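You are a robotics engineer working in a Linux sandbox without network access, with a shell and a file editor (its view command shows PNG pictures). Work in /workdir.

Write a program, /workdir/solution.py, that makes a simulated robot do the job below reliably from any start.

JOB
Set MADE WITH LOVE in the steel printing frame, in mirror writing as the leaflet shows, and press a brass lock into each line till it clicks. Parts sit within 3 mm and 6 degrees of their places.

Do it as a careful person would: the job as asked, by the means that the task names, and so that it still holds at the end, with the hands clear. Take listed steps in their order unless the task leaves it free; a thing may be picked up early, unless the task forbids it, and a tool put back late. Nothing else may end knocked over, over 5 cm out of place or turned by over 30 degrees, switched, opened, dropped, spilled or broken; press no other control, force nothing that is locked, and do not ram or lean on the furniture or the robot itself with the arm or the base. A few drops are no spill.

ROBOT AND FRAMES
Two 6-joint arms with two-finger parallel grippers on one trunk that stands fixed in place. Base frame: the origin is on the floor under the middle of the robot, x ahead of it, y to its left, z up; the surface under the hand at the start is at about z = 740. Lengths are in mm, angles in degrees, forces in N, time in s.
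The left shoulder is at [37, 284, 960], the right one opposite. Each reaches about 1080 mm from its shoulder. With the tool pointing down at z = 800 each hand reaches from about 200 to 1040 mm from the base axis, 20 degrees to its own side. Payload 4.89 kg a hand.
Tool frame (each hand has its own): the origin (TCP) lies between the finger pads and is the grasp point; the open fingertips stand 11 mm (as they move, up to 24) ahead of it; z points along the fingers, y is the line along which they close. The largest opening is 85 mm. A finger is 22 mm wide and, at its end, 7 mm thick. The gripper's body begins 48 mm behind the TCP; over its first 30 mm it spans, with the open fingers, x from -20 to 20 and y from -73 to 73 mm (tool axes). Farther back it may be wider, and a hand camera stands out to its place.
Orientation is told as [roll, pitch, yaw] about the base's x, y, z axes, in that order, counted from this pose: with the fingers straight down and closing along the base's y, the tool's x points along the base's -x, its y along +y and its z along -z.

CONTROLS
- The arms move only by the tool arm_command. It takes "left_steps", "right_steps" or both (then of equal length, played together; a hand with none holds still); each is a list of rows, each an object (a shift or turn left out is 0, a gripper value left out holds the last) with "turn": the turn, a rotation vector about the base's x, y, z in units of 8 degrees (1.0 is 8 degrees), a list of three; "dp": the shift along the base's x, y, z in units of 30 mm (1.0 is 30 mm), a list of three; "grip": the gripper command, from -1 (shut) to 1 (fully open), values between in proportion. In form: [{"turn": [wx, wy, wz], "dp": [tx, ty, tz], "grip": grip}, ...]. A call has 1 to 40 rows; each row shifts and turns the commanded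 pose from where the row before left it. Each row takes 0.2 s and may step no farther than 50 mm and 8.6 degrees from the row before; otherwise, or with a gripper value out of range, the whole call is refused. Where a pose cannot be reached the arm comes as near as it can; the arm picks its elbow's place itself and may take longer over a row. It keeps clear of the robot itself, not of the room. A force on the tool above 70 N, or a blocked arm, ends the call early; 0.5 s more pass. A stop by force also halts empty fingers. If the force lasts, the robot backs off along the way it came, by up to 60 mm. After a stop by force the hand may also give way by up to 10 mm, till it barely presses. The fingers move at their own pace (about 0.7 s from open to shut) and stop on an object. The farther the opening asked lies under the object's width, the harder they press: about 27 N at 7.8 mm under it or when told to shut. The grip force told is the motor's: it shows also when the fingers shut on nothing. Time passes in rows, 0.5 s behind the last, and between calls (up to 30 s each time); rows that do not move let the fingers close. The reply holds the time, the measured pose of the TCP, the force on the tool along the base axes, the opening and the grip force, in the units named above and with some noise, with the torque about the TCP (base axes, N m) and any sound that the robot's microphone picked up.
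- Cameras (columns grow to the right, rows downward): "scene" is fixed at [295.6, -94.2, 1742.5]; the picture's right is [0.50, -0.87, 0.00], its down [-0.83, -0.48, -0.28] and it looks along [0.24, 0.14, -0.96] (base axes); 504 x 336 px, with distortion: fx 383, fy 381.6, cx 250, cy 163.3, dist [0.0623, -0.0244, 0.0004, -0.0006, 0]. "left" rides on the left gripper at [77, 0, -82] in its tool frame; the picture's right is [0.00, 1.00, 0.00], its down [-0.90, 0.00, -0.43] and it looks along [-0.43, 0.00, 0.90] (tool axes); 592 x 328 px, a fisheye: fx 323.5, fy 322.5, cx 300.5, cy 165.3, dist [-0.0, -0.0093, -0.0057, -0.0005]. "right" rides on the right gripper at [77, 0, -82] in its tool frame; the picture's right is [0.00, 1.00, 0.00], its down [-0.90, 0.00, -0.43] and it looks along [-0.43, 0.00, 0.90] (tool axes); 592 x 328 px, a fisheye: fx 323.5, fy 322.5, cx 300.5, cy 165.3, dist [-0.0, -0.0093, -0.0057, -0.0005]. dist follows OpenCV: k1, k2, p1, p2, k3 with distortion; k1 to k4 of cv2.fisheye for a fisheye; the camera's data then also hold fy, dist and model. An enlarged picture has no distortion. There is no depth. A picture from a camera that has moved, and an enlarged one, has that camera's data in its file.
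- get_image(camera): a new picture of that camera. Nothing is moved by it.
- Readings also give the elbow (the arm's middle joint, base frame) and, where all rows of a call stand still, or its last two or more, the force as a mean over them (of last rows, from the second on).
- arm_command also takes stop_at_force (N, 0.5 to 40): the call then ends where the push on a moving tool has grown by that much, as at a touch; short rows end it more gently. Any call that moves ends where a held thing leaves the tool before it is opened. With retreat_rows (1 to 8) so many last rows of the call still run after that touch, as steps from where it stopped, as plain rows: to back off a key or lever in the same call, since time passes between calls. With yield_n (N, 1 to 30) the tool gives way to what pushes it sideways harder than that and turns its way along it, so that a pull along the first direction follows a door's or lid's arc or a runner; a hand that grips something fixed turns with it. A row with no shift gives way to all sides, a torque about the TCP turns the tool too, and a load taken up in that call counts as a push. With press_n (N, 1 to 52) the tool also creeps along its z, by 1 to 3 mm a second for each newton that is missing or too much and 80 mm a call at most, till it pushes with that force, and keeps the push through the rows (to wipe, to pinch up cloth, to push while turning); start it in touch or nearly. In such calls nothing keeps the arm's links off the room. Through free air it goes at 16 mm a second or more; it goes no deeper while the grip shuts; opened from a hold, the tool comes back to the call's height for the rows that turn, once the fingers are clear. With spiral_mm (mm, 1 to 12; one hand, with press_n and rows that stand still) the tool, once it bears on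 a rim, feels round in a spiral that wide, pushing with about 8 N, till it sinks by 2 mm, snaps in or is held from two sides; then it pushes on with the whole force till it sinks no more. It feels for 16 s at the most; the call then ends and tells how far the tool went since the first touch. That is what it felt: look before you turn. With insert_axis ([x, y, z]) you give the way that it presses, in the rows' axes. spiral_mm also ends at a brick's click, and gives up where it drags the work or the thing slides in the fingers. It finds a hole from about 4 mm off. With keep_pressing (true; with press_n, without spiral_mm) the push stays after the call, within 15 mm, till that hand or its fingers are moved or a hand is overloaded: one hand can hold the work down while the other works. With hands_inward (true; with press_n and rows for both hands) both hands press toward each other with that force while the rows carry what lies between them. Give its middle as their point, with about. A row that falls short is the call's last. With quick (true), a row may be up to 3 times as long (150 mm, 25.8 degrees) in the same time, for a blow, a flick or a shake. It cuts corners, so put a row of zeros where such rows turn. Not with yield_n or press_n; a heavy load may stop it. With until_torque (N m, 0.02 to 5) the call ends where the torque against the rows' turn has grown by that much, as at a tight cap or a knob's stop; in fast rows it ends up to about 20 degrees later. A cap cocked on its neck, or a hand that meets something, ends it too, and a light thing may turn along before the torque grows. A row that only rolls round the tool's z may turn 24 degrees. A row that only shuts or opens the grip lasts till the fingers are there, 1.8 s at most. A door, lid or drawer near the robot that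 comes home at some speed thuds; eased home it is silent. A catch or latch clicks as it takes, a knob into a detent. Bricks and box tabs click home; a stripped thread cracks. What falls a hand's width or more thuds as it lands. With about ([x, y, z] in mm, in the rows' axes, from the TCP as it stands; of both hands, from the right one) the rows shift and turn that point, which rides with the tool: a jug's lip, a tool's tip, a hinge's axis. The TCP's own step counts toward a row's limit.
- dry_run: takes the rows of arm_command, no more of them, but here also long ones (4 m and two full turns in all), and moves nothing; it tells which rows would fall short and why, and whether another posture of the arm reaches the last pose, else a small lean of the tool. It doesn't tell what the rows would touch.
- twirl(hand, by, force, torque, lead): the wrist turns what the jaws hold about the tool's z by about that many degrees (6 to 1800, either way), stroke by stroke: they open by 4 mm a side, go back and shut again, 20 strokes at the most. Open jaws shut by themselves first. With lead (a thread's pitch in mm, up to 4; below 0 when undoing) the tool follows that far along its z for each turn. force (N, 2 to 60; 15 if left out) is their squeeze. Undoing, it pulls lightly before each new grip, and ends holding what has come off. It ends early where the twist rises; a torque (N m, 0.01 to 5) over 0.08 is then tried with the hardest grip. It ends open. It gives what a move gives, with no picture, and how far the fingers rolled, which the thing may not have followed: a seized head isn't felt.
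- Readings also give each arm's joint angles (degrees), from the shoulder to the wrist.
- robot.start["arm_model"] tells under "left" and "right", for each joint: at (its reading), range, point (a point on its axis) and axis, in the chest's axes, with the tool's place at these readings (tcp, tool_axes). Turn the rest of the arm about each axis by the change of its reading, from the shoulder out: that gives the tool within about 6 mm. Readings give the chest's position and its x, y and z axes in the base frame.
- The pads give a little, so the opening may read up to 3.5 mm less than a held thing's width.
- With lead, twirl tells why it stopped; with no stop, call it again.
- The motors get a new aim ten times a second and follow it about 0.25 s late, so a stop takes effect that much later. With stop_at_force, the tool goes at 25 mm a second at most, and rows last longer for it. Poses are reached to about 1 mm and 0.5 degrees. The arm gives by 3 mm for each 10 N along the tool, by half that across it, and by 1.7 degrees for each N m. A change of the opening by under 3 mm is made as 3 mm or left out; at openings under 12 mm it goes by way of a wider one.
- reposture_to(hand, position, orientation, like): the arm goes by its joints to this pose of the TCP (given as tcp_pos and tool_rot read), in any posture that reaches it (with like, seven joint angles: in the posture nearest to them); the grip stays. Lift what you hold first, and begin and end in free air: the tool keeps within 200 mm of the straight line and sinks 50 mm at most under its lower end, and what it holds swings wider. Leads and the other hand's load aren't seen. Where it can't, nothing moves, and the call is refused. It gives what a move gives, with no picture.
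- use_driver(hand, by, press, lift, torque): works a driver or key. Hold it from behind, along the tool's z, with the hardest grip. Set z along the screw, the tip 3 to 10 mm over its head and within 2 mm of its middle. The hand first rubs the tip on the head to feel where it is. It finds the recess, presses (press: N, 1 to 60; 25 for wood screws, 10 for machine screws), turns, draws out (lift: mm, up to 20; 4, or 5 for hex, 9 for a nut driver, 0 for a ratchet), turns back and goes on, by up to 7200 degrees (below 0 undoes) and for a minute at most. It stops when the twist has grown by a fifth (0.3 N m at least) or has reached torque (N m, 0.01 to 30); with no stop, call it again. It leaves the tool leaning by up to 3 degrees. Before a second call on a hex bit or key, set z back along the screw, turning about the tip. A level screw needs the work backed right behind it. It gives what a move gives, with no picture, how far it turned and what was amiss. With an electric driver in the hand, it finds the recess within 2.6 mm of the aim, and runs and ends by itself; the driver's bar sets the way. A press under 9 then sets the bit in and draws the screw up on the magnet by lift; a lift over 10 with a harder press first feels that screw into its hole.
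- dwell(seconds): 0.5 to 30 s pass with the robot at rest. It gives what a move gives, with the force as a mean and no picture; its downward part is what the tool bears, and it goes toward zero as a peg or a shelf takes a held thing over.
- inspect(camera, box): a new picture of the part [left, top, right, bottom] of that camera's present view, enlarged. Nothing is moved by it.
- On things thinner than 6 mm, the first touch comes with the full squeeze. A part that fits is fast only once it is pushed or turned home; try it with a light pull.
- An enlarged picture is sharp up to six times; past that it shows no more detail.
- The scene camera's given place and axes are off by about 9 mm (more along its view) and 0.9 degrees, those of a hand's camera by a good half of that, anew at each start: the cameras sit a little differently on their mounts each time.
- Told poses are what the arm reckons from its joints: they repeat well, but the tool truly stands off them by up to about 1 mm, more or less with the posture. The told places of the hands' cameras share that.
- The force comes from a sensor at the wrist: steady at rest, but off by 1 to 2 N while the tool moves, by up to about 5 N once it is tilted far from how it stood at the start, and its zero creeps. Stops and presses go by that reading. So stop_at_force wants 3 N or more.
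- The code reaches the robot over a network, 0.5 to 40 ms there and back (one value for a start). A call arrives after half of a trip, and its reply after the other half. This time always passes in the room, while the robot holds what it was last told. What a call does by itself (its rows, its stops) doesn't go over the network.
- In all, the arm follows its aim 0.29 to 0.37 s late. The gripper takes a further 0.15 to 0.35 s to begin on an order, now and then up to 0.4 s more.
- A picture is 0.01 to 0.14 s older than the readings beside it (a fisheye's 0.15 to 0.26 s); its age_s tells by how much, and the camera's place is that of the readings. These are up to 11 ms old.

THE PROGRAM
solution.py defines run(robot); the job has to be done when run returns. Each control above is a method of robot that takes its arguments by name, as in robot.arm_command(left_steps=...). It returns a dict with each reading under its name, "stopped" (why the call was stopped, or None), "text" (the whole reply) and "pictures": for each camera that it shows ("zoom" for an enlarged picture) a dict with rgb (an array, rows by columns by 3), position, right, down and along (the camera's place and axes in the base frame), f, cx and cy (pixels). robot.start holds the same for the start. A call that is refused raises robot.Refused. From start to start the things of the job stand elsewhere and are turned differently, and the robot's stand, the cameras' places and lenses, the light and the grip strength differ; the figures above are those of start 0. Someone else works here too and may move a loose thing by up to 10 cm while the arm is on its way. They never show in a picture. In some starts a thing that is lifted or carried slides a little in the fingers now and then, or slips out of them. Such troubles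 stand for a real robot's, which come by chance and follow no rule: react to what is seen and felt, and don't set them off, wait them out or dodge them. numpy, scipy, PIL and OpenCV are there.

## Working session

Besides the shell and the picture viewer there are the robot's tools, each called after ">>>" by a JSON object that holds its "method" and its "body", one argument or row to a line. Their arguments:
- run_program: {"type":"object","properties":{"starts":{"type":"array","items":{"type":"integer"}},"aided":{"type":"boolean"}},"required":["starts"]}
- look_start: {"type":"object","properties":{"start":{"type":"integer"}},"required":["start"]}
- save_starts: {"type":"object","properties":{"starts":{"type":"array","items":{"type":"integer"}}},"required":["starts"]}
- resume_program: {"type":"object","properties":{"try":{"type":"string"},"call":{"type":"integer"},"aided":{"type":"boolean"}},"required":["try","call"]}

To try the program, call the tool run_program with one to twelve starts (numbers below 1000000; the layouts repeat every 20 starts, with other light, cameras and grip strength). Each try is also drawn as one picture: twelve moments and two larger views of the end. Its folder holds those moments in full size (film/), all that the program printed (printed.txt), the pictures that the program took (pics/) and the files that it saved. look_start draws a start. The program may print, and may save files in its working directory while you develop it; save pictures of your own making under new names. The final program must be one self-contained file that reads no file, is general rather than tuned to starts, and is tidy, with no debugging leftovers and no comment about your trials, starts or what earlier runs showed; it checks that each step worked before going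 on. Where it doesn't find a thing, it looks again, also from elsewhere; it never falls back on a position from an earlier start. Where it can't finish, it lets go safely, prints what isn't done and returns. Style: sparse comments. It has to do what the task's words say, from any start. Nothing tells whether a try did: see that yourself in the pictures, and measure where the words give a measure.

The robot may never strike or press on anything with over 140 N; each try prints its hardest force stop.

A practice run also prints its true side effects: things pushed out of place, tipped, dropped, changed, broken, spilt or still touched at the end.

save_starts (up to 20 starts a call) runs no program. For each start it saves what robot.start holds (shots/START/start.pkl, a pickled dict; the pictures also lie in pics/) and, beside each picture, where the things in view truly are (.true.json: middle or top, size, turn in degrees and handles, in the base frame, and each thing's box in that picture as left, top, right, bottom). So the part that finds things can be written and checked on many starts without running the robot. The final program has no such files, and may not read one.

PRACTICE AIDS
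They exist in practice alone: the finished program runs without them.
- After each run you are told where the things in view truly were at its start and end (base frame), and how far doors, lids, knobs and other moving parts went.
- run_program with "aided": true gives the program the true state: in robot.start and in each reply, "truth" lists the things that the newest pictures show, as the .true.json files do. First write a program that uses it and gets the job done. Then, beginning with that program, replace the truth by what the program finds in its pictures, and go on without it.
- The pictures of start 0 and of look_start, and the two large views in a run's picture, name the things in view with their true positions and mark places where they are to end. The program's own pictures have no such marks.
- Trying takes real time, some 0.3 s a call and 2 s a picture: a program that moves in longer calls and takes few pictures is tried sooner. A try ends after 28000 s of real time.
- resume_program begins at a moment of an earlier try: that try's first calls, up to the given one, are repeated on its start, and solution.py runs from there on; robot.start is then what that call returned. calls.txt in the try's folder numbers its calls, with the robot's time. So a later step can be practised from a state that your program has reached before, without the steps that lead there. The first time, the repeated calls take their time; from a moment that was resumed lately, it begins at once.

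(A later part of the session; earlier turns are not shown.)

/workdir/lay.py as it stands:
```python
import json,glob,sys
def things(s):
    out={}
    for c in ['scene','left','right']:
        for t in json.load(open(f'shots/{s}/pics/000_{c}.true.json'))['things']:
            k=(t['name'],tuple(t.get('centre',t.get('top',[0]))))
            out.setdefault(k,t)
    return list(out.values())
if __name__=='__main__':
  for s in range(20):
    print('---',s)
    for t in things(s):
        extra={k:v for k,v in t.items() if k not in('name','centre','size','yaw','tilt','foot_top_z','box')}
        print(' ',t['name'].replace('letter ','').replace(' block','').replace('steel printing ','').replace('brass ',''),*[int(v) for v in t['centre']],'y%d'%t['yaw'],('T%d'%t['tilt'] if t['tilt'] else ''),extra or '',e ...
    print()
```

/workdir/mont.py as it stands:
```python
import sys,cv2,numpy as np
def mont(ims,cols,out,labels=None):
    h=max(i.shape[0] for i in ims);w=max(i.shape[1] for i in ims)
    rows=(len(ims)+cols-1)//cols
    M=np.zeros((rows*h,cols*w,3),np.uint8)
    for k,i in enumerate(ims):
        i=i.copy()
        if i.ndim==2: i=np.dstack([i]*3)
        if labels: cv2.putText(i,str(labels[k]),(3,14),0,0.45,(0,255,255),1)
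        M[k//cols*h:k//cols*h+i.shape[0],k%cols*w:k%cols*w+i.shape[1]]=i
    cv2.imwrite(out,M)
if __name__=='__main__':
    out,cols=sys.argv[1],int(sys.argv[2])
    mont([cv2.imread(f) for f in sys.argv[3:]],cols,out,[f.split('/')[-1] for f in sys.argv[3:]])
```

View /workdir/view/a.png

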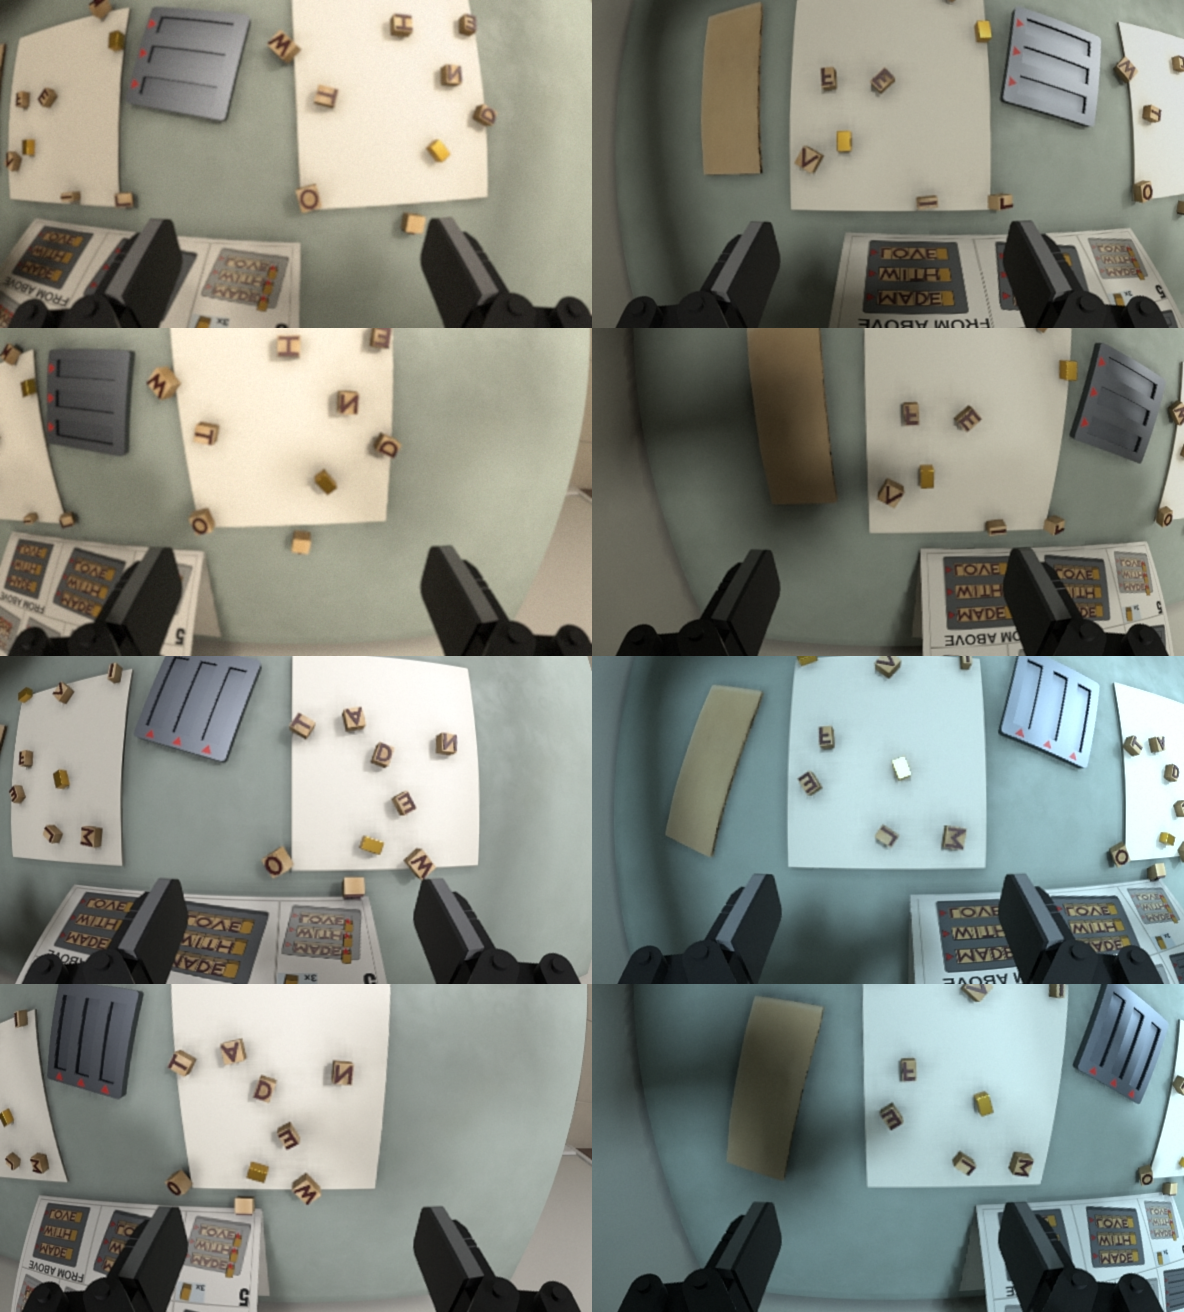

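View /workdir/view/b.png

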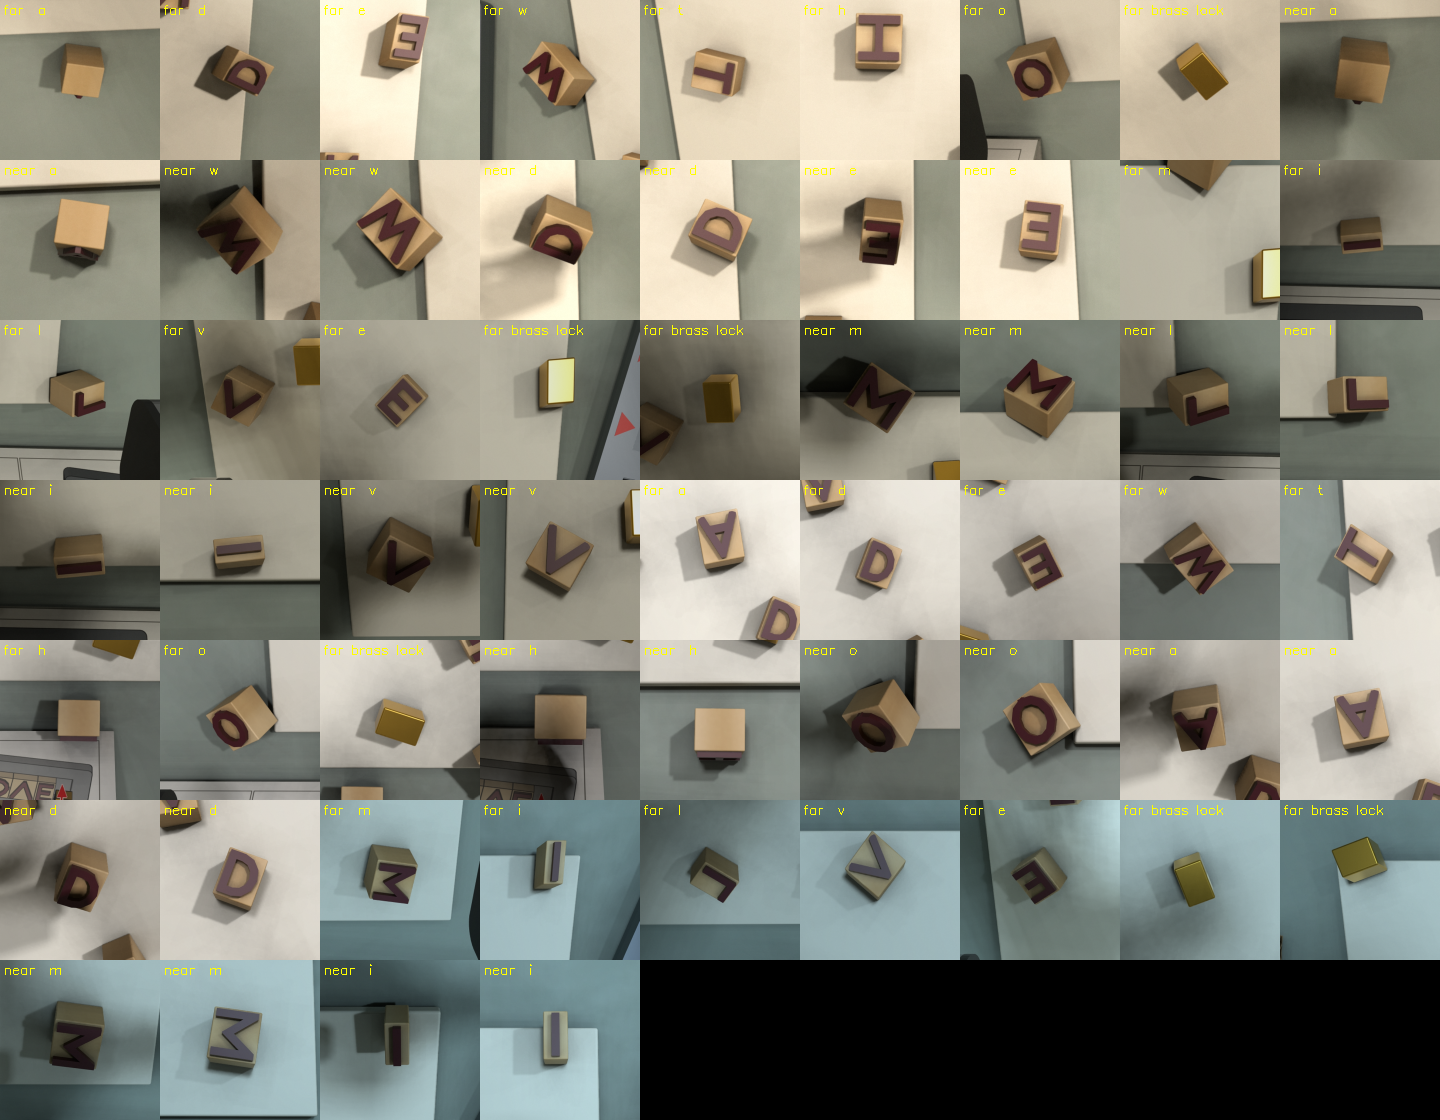

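```bash
cd /workdir
python3 -c "
import pickle,numpy as np
np.set_printoptions(precision=2,suppress=True,linewidth=150)
r=pickle.load(open('runs/003_start0/tz.pkl','rb'));print(r.keys())
L=pickle.load(open('runs/004_start4/log.pkl','rb'))
for p in L:
    if p['name'][:3]=='fin': print(p['position'],p['tcp'],p['right'])
L=pickle.load(open('runs/006_start0/log.pkl','rb'))
for p in L[:18]: print(p['name'][:12],p['position'],p['position']-p['tcp']-p['Rt']@[76.7,0,-81.8],p['f'])
"
```

```text
dict_keys(['stopped', 'text', '3.54 times; it has an f, cx and cy of its own', 'truth', 'pictures'])
[302.9   2.  941.5] [379.4   0.7 859.8] [0. 1. 0.]
[302.9   2.  941.5] [379.4   0.7 859.8] [0. 1. 0.]
[302.9   2.  941.5] [379.4   0.7 859.8] [0. 1. 0.]
[302.9   2.  941.5] [379.4   0.7 859.8] [0. 1. 0.]
[302.9   2.  941.5] [379.4   0.7 859.8] [0. 1. 0.]
[304.    0.6 942. ] [380.5  -0.6 860.3] [ 0.  1. -0.]
[304.    0.6 942. ] [380.6  -0.6 860.3] [ 0.  1. -0.]
[304.1   0.6 942. ] [380.6  -0.6 860.3] [ 0.  1. -0.]
[304.1   0.6 942. ] [380.6  -0.6 860.3] [ 0.  1. -0.]
[304.1   0.6 942. ] [380.6  -0.6 860.3] [ 0.  1. -0.]
over 0 [ 659.9  201.3 1139.8] [0.11 1.   0.11] 323.5
over 0 [ 658.4 -159.5 1140. ] [ 0.05  0.31 -0.13] 323.5
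over 1 [ 501.   341.1 1120.3] [ 0.5   1.39 -0.19] 323.5
over 1 [ 501.3 -260.1 1120.3] [ 0.57  0.82 -0.19] 323.5
far letter a [ 545.1  316.2 1079.5] [0.53 1.14 0.03] 2208.4
far letter d [ 545.1  316.1 1079.5] [0.53 1.04 0.03] 1937.2
far letter e [ 545.1  316.1 1079.5] [0.53 1.04 0.03] 1712.0
far letter w [ 545.1  316.1 1079.5] [0.53 1.04 0.03] 1673.1
far letter t [ 545.1  316.1 1079.5] [0.53 1.04 0.03] 1963.0
far letter h [ 545.1  316.1 1079.5] [0.53 1.04 0.03] 1940.0
far letter o [ 545.1  316.1 1079.5] [0.53 1.04 0.03] 2161.6
far brass lo [ 545.1  316.1 1079.5] [0.53 1.04 0.03] 2197.4
cal 0 25 320 [ 538.9   57.  1076.5] [0.38 1.15 0.17] 1024.0
cal -70 0 23 [507.7 152.5 962.7] [ 0.29  1.32 -0.03] 716.6
cal 0 35 210 [575.   58.3 962.7] [ 0.3   0.89 -0.04] 649.2
cal 70 0 230 [507.9 -35.9 963. ] [ 0.66  1.06 -0.07] 715.9
near letter  [646.1 339.4 924.3] [ 0.64  1.2  -0.1 ] 1452.9
near letter  [780.4 338.4 950.1] [0.29 1.01 0.19] 1464.2
```

```bash
cd /workdir; cat > t3.py <<'E'
import pickle,cv2,numpy as np
from mont import mont
np.set_printoptions(precision=2,suppress=True,linewidth=170)
ims=[];pl=[]
for s in range(20):
    d=pickle.load(open(f'shots/{s}/start.pkl','rb'))
    for h in('left','right'):
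        im=d['pictures'][h]['rgb']
        g=cv2.GaussianBlur(im.astype(np.float32),(0,0),1.2)
        px=g[:215].reshape(-1,3); ok=px.max(1)<245
        lum=px.mean(1); top=ok&(lum>np.percentile(lum[ok],85))
        w=np.median(px[top],0)
        L=np.log(g/w*w.mean()+3); a=L[...,0]-L[...,1]; b=L[...,1]-L[...,2]
        H=np.histogram2d(b[:215].ravel(),a[:215].ravel(),bins=120,range=[[-.3,.9],[-.3,.9]])[0]
        H=np.clip(np.log1p(H)*45,0,255).astype(np.uint8); H=cv2.resize(H,None,fx=1.5,fy=1.5,interpolation=0)
        H=np.dstack([H]*3); H[45,::3]=(0,0,255);H[::3,45]=(0,0,255);H[::30,::30]=(0,255,0)
        pl.append(H)
        print(s,h[0],w.round(),round(1-ok.mean(),2),end=' | ')
        ims.append(cv2.resize(np.clip(im/w*w.mean(),0,255).astype(np.uint8)[...,::-1],None,fx=.5,fy=.5,interpolation=cv2.INTER_AREA))
mont(ims,5,'view/a.png',[f'{i//2}' for i in range(40)]);mont(pl,8,'view/b.png',[f'{i//2}' for i in range(40)])
E
python3 t3.py
```

```text
0 l [222. 208. 183.] 0.0 | 0 r [179. 175. 158.] 0.0 | 1 l [236. 224. 191.] 0.16 | 1 r [235. 231. 197.] 0.03 | 2 l [218. 206. 188.] 0.0 | 2 r [189. 186. 171.] 0.02 | 3 l [227. 225. 207.] 0.0 | 3 r [226. 226. 208.] 0.01 | 4 l [222. 211. 192.] 0.0 | 4 r [230. 214. 191.] 0.0 | 5 l [231. 231. 208.] 0.05 | 5 r [190. 181. 160.] 0.0 | 6 l [225. 219. 202.] 0.0 | 6 r [165. 169. 161.] 0.0 | 7 l [230. 224. 212.] 0.1 | 7 r [204. 236. 240.] 0.07 | 8 l [225. 220. 203.] 0.01 | 8 r [217. 206. 196.] 0.0 | 9 l [166. 160. 143.] 0.0 | 9 r [219. 204. 175.] 0.0 | 10 l [235. 236. 219.] 0.23 | 10 r [233. 222. 198.] 0.01 | 11 l [219. 208. 188.] 0.01 | 11 r [201. 209. 199.] 0.0 | 12 l [208. 214. 202.] 0.0 | 12 r [197. 201. 189.] 0.0 | 13 l [223. 216. 196.] 0.0 | 13 r [191. 184. 161.] 0.0 | 14 l [234. 222. 203.] 0.3 | 14 r [201. 209. 203.] 0.23 | 15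 l [238. 229. 211.] 0.01 | 15 r [233. 217. 196.] 0.03 | 16 l [240. 233. 224.] 0.04 | 16 r [235. 229. 215.] 0.04 | 17 l [213. 198. 176.] 0.0 | 17 r [220. 208. 188.] 0.0 | 18 l [207. 212. 199.] 0.0 | 18 r [230. 218. 190.] 0.02 | 19 l [230. 226. 217.] 0.0 | 19 r [234. 229. 209.] 0.03 | 
```

View /workdir/view/a.png

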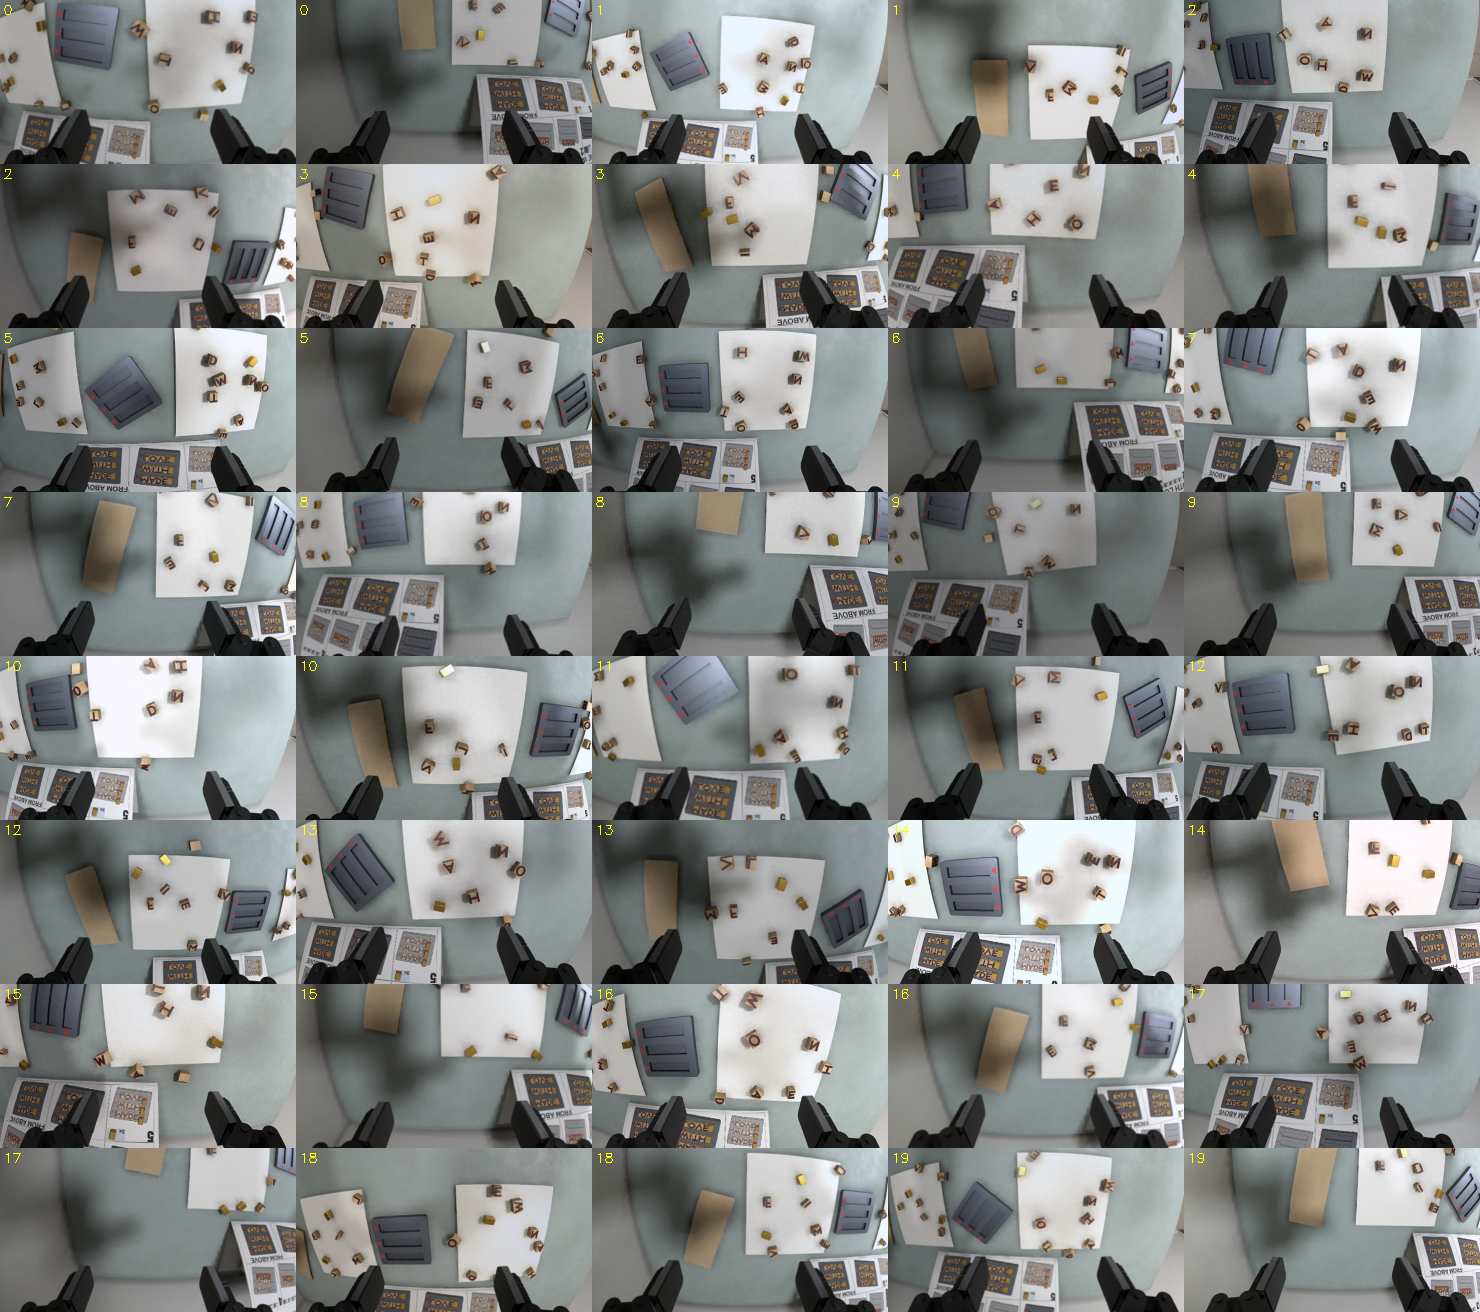

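View /workdir/view/b.png

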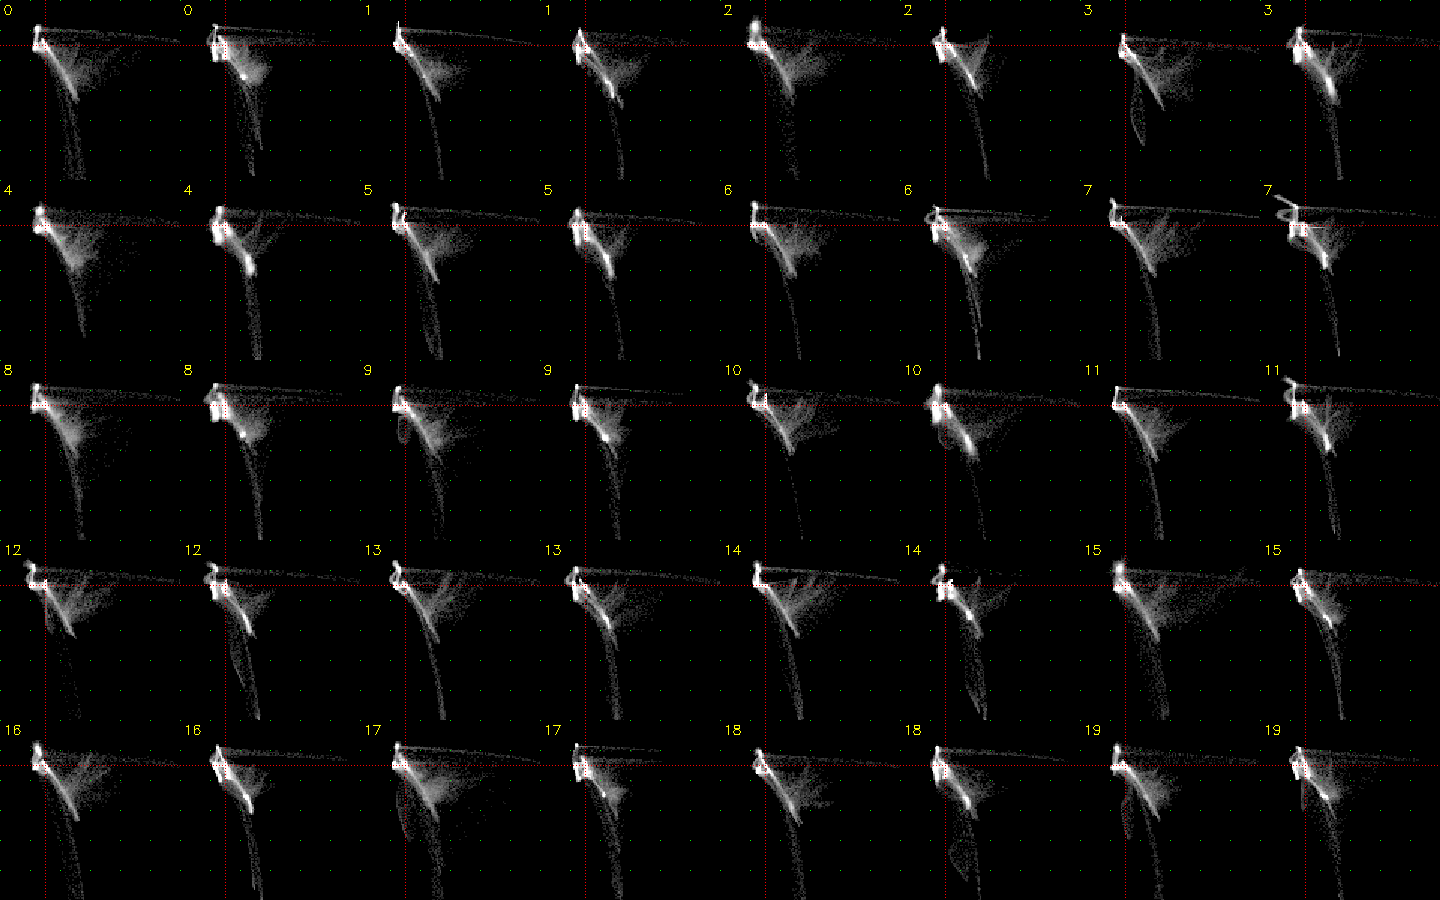

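```bash
cd /workdir; mkdir -p src
cat > src/a_base.py <<'E'
"""Sets MADE WITH LOVE in the printing frame and presses a brass lock into each line.

Lengths are in mm and angles in degrees. A part's axes: x along the line, y toward the
letter's head, z toward the inked face. The frame's origin is the tip of its middle arrow,
and its x axis points from the lines to the arrows.
"""
import itertools
from functools import lru_cache

import cv2
import numpy as np
from scipy.optimize import least_squares, linear_sum_assignment
from scipy.spatial import cKDTree
from scipy.spatial.transform import Rotation

HANDS = ("left", "right")
TABLE, PAD_TOP, FRAME_TOP, FLOOR = 740.0, 748.0, 755.0, 746.0
LINES = ("MADE", "WITH", "LOVE")
PITCH, LINE_START, LINE_END = 41.8, -3.0, -106.4
ARROW = np.array([[0, 0, 0.3], [11.1, 7.1, 0.3], [11.1, -7.1, 0.3]])
X, Y, Z = np.eye(3)
DOWN = np.diag([-1.0, 1.0, -1.0])


class Trouble(Exception):
    pass


def unit(v):
    return v / np.maximum(np.linalg.norm(v, axis=-1, keepdims=True), 1e-12)


def turn(vector):
    return Rotation.from_rotvec(vector, degrees=True).as_matrix()


def rotvec(R):
    return Rotation.from_matrix(R).as_rotvec(degrees=True)


def angle(a, b):
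    return np.degrees(np.arccos(np.clip(unit(a) @ unit(b), -1, 1)))


def wrap(degrees):
    return (degrees + 180) % 360 - 180


def heading(v):
    return np.degrees(np.arctan2(v[1], v[0]))


def sample(image, uv):
    flat = np.ascontiguousarray(uv.reshape(len(uv), -1, 2), np.float32)
    out = cv2.remap(image, flat, None, cv2.INTER_LINEAR, borderMode=cv2.BORDER_REPLICATE)
    return out.reshape(uv.shape[:-1] + image.shape[2:])


class Pose:
    def __init__(self, p, R):
        self.p, self.R = np.array(p, float), R

    def __call__(self, points):
        return np.asarray(points) @ self.R.T + self.p

    def __matmul__(self, other):
        return Pose(self(other.p), self.R @ other.R)

    def local(self, points):
        return (np.asarray(points) - self.p) @ self.R

    def inverse(self):
        return Pose(-self.p @ self.R, self.R.T)

    def shifted(self, by):
        return Pose(self.p + by, self.R)


# ---------------------------------------------------------------- cameras

def picture_axes(picture):
    u, _, v = np.linalg.svd(np.array([picture[k] for k in ("right", "down", "along")]).T)
    return u @ v


def tool_pose(reading, hand):
    R = Rotation.from_euler("xyz", reading[hand + "_tool_rot"], degrees=True).as_matrix()
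    return Pose(reading[hand + "_tcp_pos"], R @ DOWN)


class Camera:
    """A hand camera: its mount as told, its mount as measured, and its colour balance."""

    def __init__(self, start, hand):
        picture = start["pictures"][hand]
        self.lens = {k: v for k, v in picture.items() if k != "rgb"}
        self.size = np.array(picture["rgb"].shape[1::-1])
        self.told = tool_pose(start, hand).inverse() @ Pose(picture["position"], picture_axes(picture))
        self.mount = self.told
        self.cast = np.zeros(2, np.float32)

    def balance(self, views):
        rgb = np.vstack([cv2.blur(v.rgb, (5, 5))[::3, ::3].reshape(-1, 3) for v in views]).astype(float)
        log = np.log(rgb[(rgb.max(1) < 225) & (rgb.min(1) > 60)] + 3)
        self.cast = np.float32(np.median(log[:, :2] - log[:, 1:], 0) - [-0.045, 0.01])
        for view in views:
            view.cached = None


def to_pixels(lens, v):
    f = np.array([lens["f"], lens.get("fy", lens["f"])])
    if lens.get("model") == "fisheye":
        r = np.maximum(np.hypot(v[..., 0], v[..., 1]), 1e-9)
        t = np.arctan2(r, v[..., 2])
        scale = t * np.polyval([*lens["dist"][::-1], 1], t * t) / r
    else:
        scale = 1 / np.maximum(v[..., 2], 1e-3)
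    return v[..., :2] * scale[..., None] * f + [lens["cx"], lens["cy"]]


class View:
    def __init__(self, picture, camera, tool, opening):
        self.rgb, self.lens, self.camera, self.opening = picture["rgb"], picture, camera, opening
        self.tool = Pose(tool.p, picture_axes(picture) @ camera.told.R.T)
        self.size = np.array(self.rgb.shape[1::-1])
        self.cached = None

    @property
    def pose(self):
        return self.tool @ self.camera.mount

    def project(self, points):
        return to_pixels(self.lens, self.pose.local(points))

    def shows(self, points, margin=0):
        uv = self.project(points)
        return ((uv > margin) & (uv < self.size - 1 - margin)).all(-1)

    def rays(self, uv):
        lens = self.lens
        v = (np.asarray(uv, float) - [lens["cx"], lens["cy"]]) / [lens["f"], lens.get("fy", lens["f"])]
        if lens.get("model") == "fisheye":
            t = r = np.maximum(np.linalg.norm(v, axis=-1, keepdims=True), 1e-9)
            for _ in range(6):
                t = r / np.polyval([*lens["dist"][::-1], 1], t * t)
            v = v * np.tan(t) / r
        return unit(np.concatenate([v, np.ones_like(v[..., :1])], -1)) @ self.pose.R.T

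    def on_level(self, uv, z):
        rays, eye = self.rays(uv), self.pose.p
        return eye + rays * (z - eye[2]) / np.minimum(rays[..., 2:], -1e-3)

    @property
    def colour(self):
        """Log red over green, log green over blue and log brightness."""
        if self.cached is None:
            rgb = cv2.GaussianBlur(self.rgb.astype(np.float32), (0, 0), 0.8)
            log = np.log(rgb + 3)
            unclipped = np.clip((255 - rgb.min(2, keepdims=True)) / 25, 0, 1)
            self.cached = np.dstack([(log[..., :2] - log[..., 1:] - self.camera.cast) * unclipped, log.mean(2)])
        return self.cached


# ---------------------------------------------------------------- the frame

def find_arrows(view):
    """Corners of the red triangles, in pixels."""
    a, b, _ = np.moveaxis(view.colour, 2, 0)
    mask = ((a > 0.38) & (b < 0.15)).astype(np.uint8)
    rgb = view.rgb.astype(np.float32)
    red = rgb[..., 0] - 0.5 * (rgb[..., 1] + rgb[..., 2])
    found = []
    for contour in cv2.findContours(mask, cv2.RETR_EXTERNAL, cv2.CHAIN_APPROX_NONE)[0]:
        area = cv2.contourArea(contour)
        if area < 12:
            continue
        whole, corners = cv2.minEnclosingTriangle(contour.astype(np.float32))
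        corners = corners[:, 0].astype(float)
        if area < (0.85 if area > 150 else 0.7) * whole:
            continue
        if area > 150:
            sides = []
            for start, end in zip(corners, np.roll(corners, -1, 0)):
                out = unit(end - start)[::-1] * [1, -1]
                out *= np.sign(out @ (start - corners.mean(0)))
                points = start + np.linspace(0.2, 0.8, 15)[:, None] * (end - start)
                profile = sample(red, points[:, None] + np.linspace(-4, 4, 33)[:, None] * out)
                inner, outer = profile[:, :4].mean(), profile[:, -4:].mean()
                points += (((profile - outer) / max(inner - outer, 1)).sum(1) / 4 - 4.125)[:, None] * out
                normal = np.linalg.svd(points - points.mean(0))[2][1]
                sides.append([*normal, -normal @ points.mean(0)])
            meets = np.cross(sides, np.roll(sides, 1, 0))
            corners = meets[:, :2] / meets[:, 2:]
        found.append(corners)
    return found


ARROWS = np.array([ARROW + [0, k * PITCH, 0] for k in (1, 0, -1)])


def sight_frame(view, level=FRAME_TOP):
    """The frame's pose from three arrows in a row, and their corners in this view."""
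    marks = [(c, view.on_level(c, level)) for c in find_arrows(view)]
    marks = [m for m in marks if 7 < np.linalg.norm(m[1] - np.roll(m[1], 1, 0), axis=1).mean() < 18]
    best, least = None, 6.0
    for trio in itertools.permutations(marks, 3):
        middles = np.array([m[1].mean(0) for m in trio])
        if abs(np.linalg.norm(middles[0] - middles[2]) - 2 * PITCH) > 7:
            continue
        R = turn(Z * (heading(middles[0] - middles[2]) - 90))
        pose = Pose(middles.mean(0) - R @ ARROW.mean(0), R)
        gaps = [np.linalg.norm(pose(arrow)[:, None] - m[1], axis=2) for arrow, m in zip(ARROWS, trio)]
        error = max(g.min(1).max() for g in gaps)
        if error < least:
            least, best = error, (pose, np.array([m[0][g.argmin(1)] for m, g in zip(trio, gaps)]))
    return best


def calibrate(camera, sights):
    """Fits the camera's mount and the frame's pose to views of the arrows."""
    def place(x):
        camera.mount = camera.told @ Pose(x[:3], turn(x[3:6]))
        return Pose(x[6:9], turn(Z * x[9]))

    def residual(x):
        frame = place(x)
        errors = [(v.project(frame(ARROWS)) - corners) * 230 / v.lens["f"] for v, _, corners in sights]
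        return np.r_[np.ravel(errors), x[:3] / 30, x[3:6] / 3, (x[8] - FRAME_TOP) / 1.5]

    first = sights[0][1]
    fit = least_squares(residual, np.r_[np.zeros(6), first.p, heading(first.R[:, 0])], loss="soft_l1")
    return place(fit.x), np.sqrt(np.mean(fit.fun ** 2))
E
cat > dev.py <<'E'
import glob,pickle,sys,cv2,numpy as np
from mont import mont
np.set_printoptions(precision=2,suppress=True,linewidth=170)
for f in sorted(glob.glob('/workdir/src/[a-y]*.py')): exec(compile(open(f).read(),f,'exec'))
def load_old(path,s,calpath=None):
    L=pickle.load(open(path,'rb')); st=pickle.load(open(f'shots/{s}/start.pkl','rb'))
    cams={h:Camera(st,h) for h in HANDS}
    def mk(L):
        V=[]
        for p in L:
            if 'rgb' not in p: continue
            v=View(p,cams[p['hand']],Pose(p['tcp'],p['Rt']),p['width']); v.name=p['name']; v.hand=p['hand']; v.truth=p.get('truth'); V.append(v)
        return V
    V=mk(L); C=mk(pickle.load(open(calpath,'rb'))) if calpath else V
    fr={}
    for h in HANDS:
        o=[v for v in V if v.hand==h and v.name[:4]=='over'] or [View(st['pictures'][h],cams[h],tool_pose(st,h),85)]
        cams[h].balance(o)
        S=[(v,sight_frame(v)) for v in C if v.hand==h and v.name[:3]=='cal']
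        fr[h],rms=calibrate(cams[h],[(v,*r) for v,r in S if r])
        print(s,h,sum(r is not None for v,r in S),len(S),fr[h].p,heading(fr[h].R[:,0]).round(2),rms.round(2),(cams[h].told.inverse()@cams[h].mount).p,[ (lambda r:r and r[0].p.round())(sight_frame(v)) for v in o])
    return V,cams,fr
E
cat > t4.py <<'E'
from dev import *
ims={}
for s in (0,7):
    V,cams,fr=load_old(f'runs/006_start{s}/log.pkl',s)
    for v in V:
        t=v.truth
        if not t or t['tilt'] or 'lock' in t['name']: continue
        c=np.array(t['centre']); c[2]=771
        ob=angle(v.pose.p-c,Z)
        k=t['name'][7]
        if v.shows(c,60) and (k not in ims or ob<ims[k][0]): ims[k]=(ob,v,Pose(c,turn(Z*t['yaw'])))
V,cams,fr=load_old('runs/005_start4/log.pkl',4,'runs/004_start4/log.pkl')
import lay
for v in V:
    if v.name.endswith('top') and 'lock' not in v.name:
        t=[t for t in lay.things(4) if t['name']==v.name[:-4]][0];c=np.array(t['centre']); c[2]=771
        ims[v.name[7]]=(0,v,Pose(c,turn(Z*t['yaw'])))
out=[]
for k,(ob,v,P) in ims.items():
    g=(np.arange(360)-179.5)/10; G=np.stack([*np.meshgrid(g,-g),np.zeros((360,360))],-1)
    im=sample(v.rgb,v.project(P(G)))[...,::-1].copy()
    im[30::50,::3]=255;im[::3,30::50]=255
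    out.append(im)
mont(out,4,'view/a.png',[f'{k} {o[0]:.0f}' for k,o in ims.items()])
E
python3 t4.py
```

```text
0 left 4 4 [530.02   4.27 754.32] -101.37 0.15 [-1.51  2.74 13.51] [None, None]
0 right 4 4 [529.84   3.49 755.1 ] -101.67 0.11 [0.67 0.29 4.92] [array([528.,   2., 755.]), array([529.,  -0., 755.])]
7 left 4 4 [562.05  48.1  755.01] -18.5 0.11 [-1.54  2.91  6.59] [array([559.,  49., 755.]), None]
7 right 3 4 [562.03  47.97 754.51] -18.01 0.1 [0.63 2.19 1.95] [None, array([563.,  44., 755.])]
4 left 11 11 [597.39   9.01 755.27] -89.78 0.23 [-0.34  0.65 -5.13] [None]
4 right 11 11 [596.56   8.81 754.94] -89.58 0.25 [-5.34  0.1  -9.58] [None]Traceback (most recent call last):
  File "/workdir/t4.py", line 24, in <module>
    mont(out,4,'view/a.png',[f'{k} {o[0]:.0f}' for k,o in ims.items()])
    ~~~~^^^^^^^^^^^^^^^^^^^^^^^^^^^^^^^^^^^^^^^^^^^^^^^^^^^^^^^^^^^^^^^
  File "/workdir/mont.py", line 3, in mont
    h=max(i.shape[0] for i in ims);w=max(i.shape[1] for i in ims)
ValueError: max() iterable argument is empty
```

View /workdir/view/a.png

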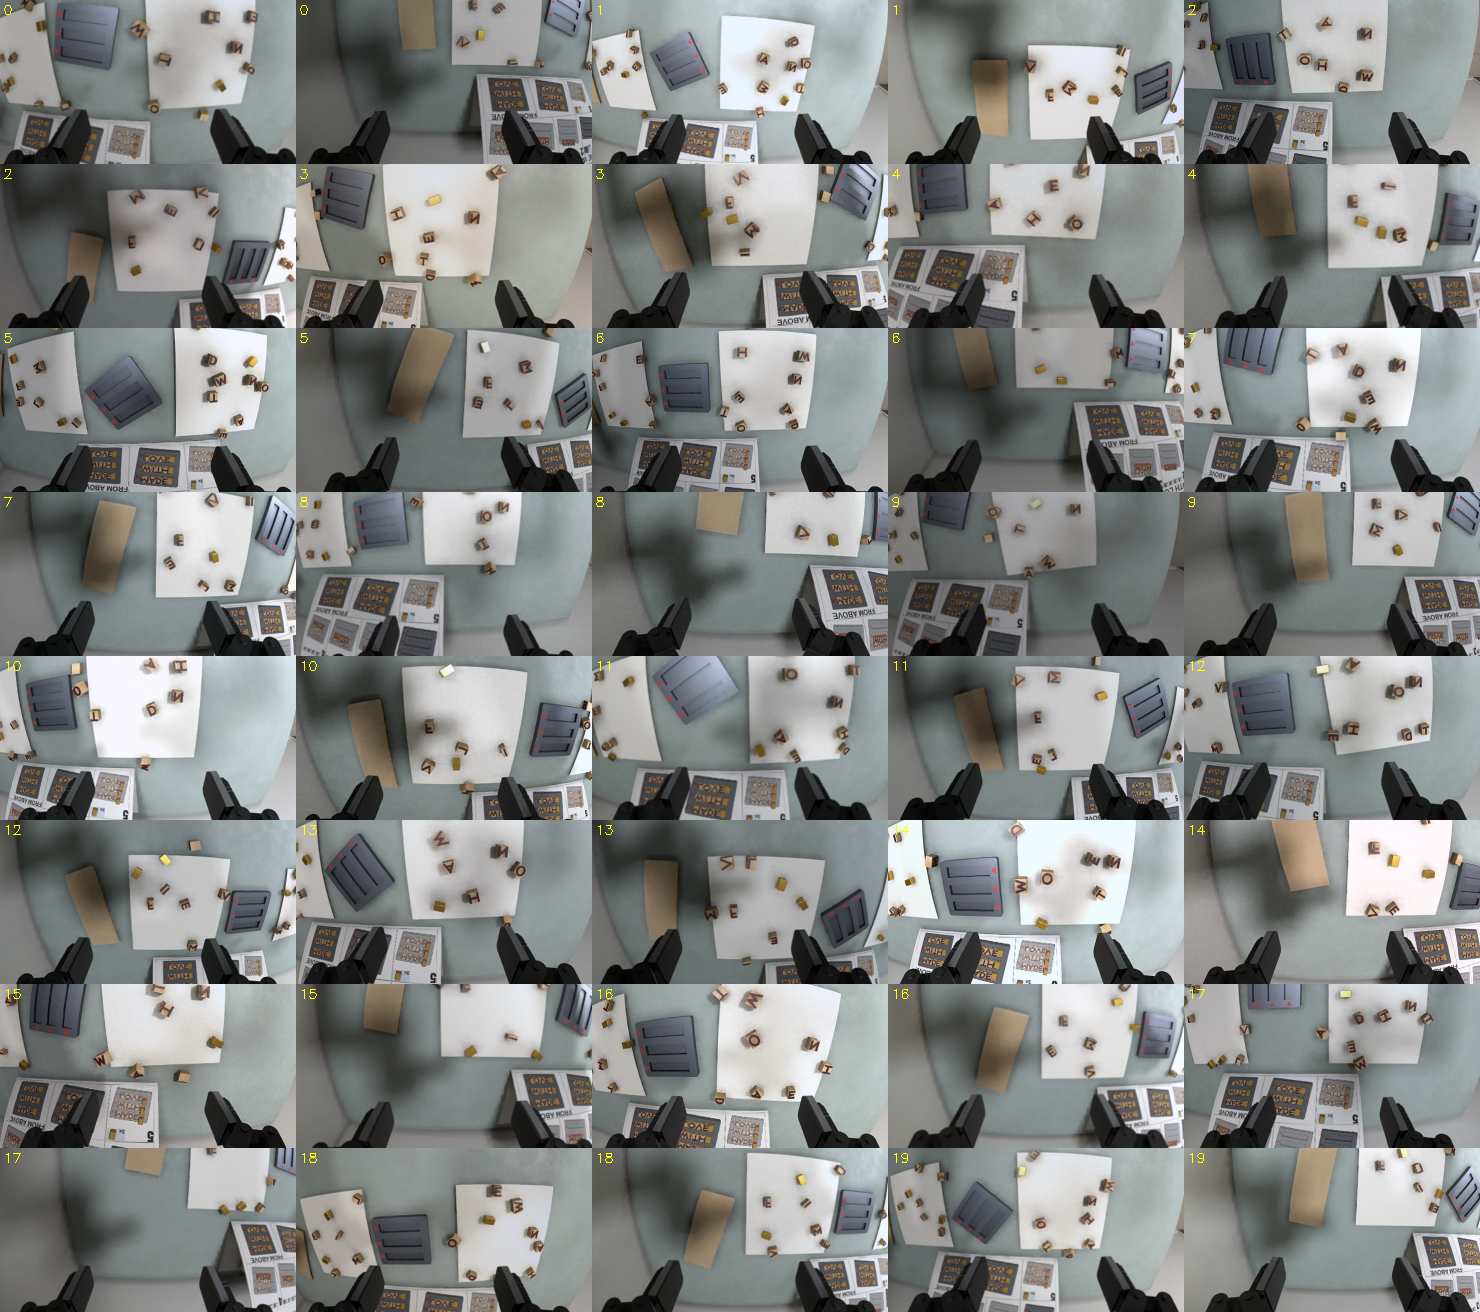

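```bash
cd /workdir; python3 - <<'E'
from dev import *
V,cams,fr=load_old('runs/006_start0/log.pkl',0)
print(len(V),[(v.name,v.truth and v.truth['tilt'], v.truth and v.shows(np.array(v.truth['centre']),60)) for v in V[3:9]])
V,cams,fr=load_old('runs/005_start4/log.pkl',4,'runs/004_start4/log.pkl')
print([v.name for v in V][:5])
E
sed -n 8,24p t4.py
```

```text
0 left 4 4 [530.02   4.27 754.32] -101.37 0.15 [-1.51  2.74 13.51] [None, None]
0 right 4 4 [529.84   3.49 755.1 ] -101.67 0.11 [0.67 0.29 4.92] [array([528.,   2., 755.]), array([529.,  -0., 755.])]
43 [('over 1', None, None), ('far letter a block', 90, np.True_), ('far letter d block', 0, np.True_), ('far letter e block', 0, np.True_), ('far letter w block', 18, np.True_), ('far letter t block', 0, np.True_)]
4 left 11 11 [597.39   9.01 755.27] -89.78 0.23 [-0.34  0.65 -5.13] [None]
4 right 11 11 [596.56   8.81 754.94] -89.58 0.25 [-5.34  0.1  -9.58] [None]
['letter m block top', 'letter m block obl', 'letter m block pre', 'letter m block hover', 'letter m block low']
        c=np.array(t['centre']); c[2]=771
        ob=angle(v.pose.p-c,Z)
        k=t['name'][7]
        if v.shows(c,60) and (k not in ims or ob<ims[k][0]): ims[k]=(ob,v,Pose(c,turn(Z*t['yaw'])))
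V,cams,fr=load_old('runs/005_start4/log.pkl',4,'runs/004_start4/log.pkl')
import lay
for v in V:
    if v.name.endswith('top') and 'lock' not in v.name:
        t=[t for t in lay.things(4) if t['name']==v.name[:-4]][0];c=np.array(t['centre']); c[2]=771
        ims[v.name[7]]=(0,v,Pose(c,turn(Z*t['yaw'])))
out=[]
for k,(ob,v,P) in ims.items():
    g=(np.arange(360)-179.5)/10; G=np.stack([*np.meshgrid(g,-g),np.zeros((360,360))],-1)
    im=sample(v.rgb,v.project(P(G)))[...,::-1].copy()
    im[30::50,::3]=255;im[::3,30::50]=255
    out.append(im)
mont(out,4,'view/a.png',[f'{k} {o[0]:.0f}' for k,o in ims.items()])
```

```bash
cd /workdir; sed -i "s/'lock'/'brass'/g" t4.py; python3 t4.py >/dev/null
```

```text
(no output)
```

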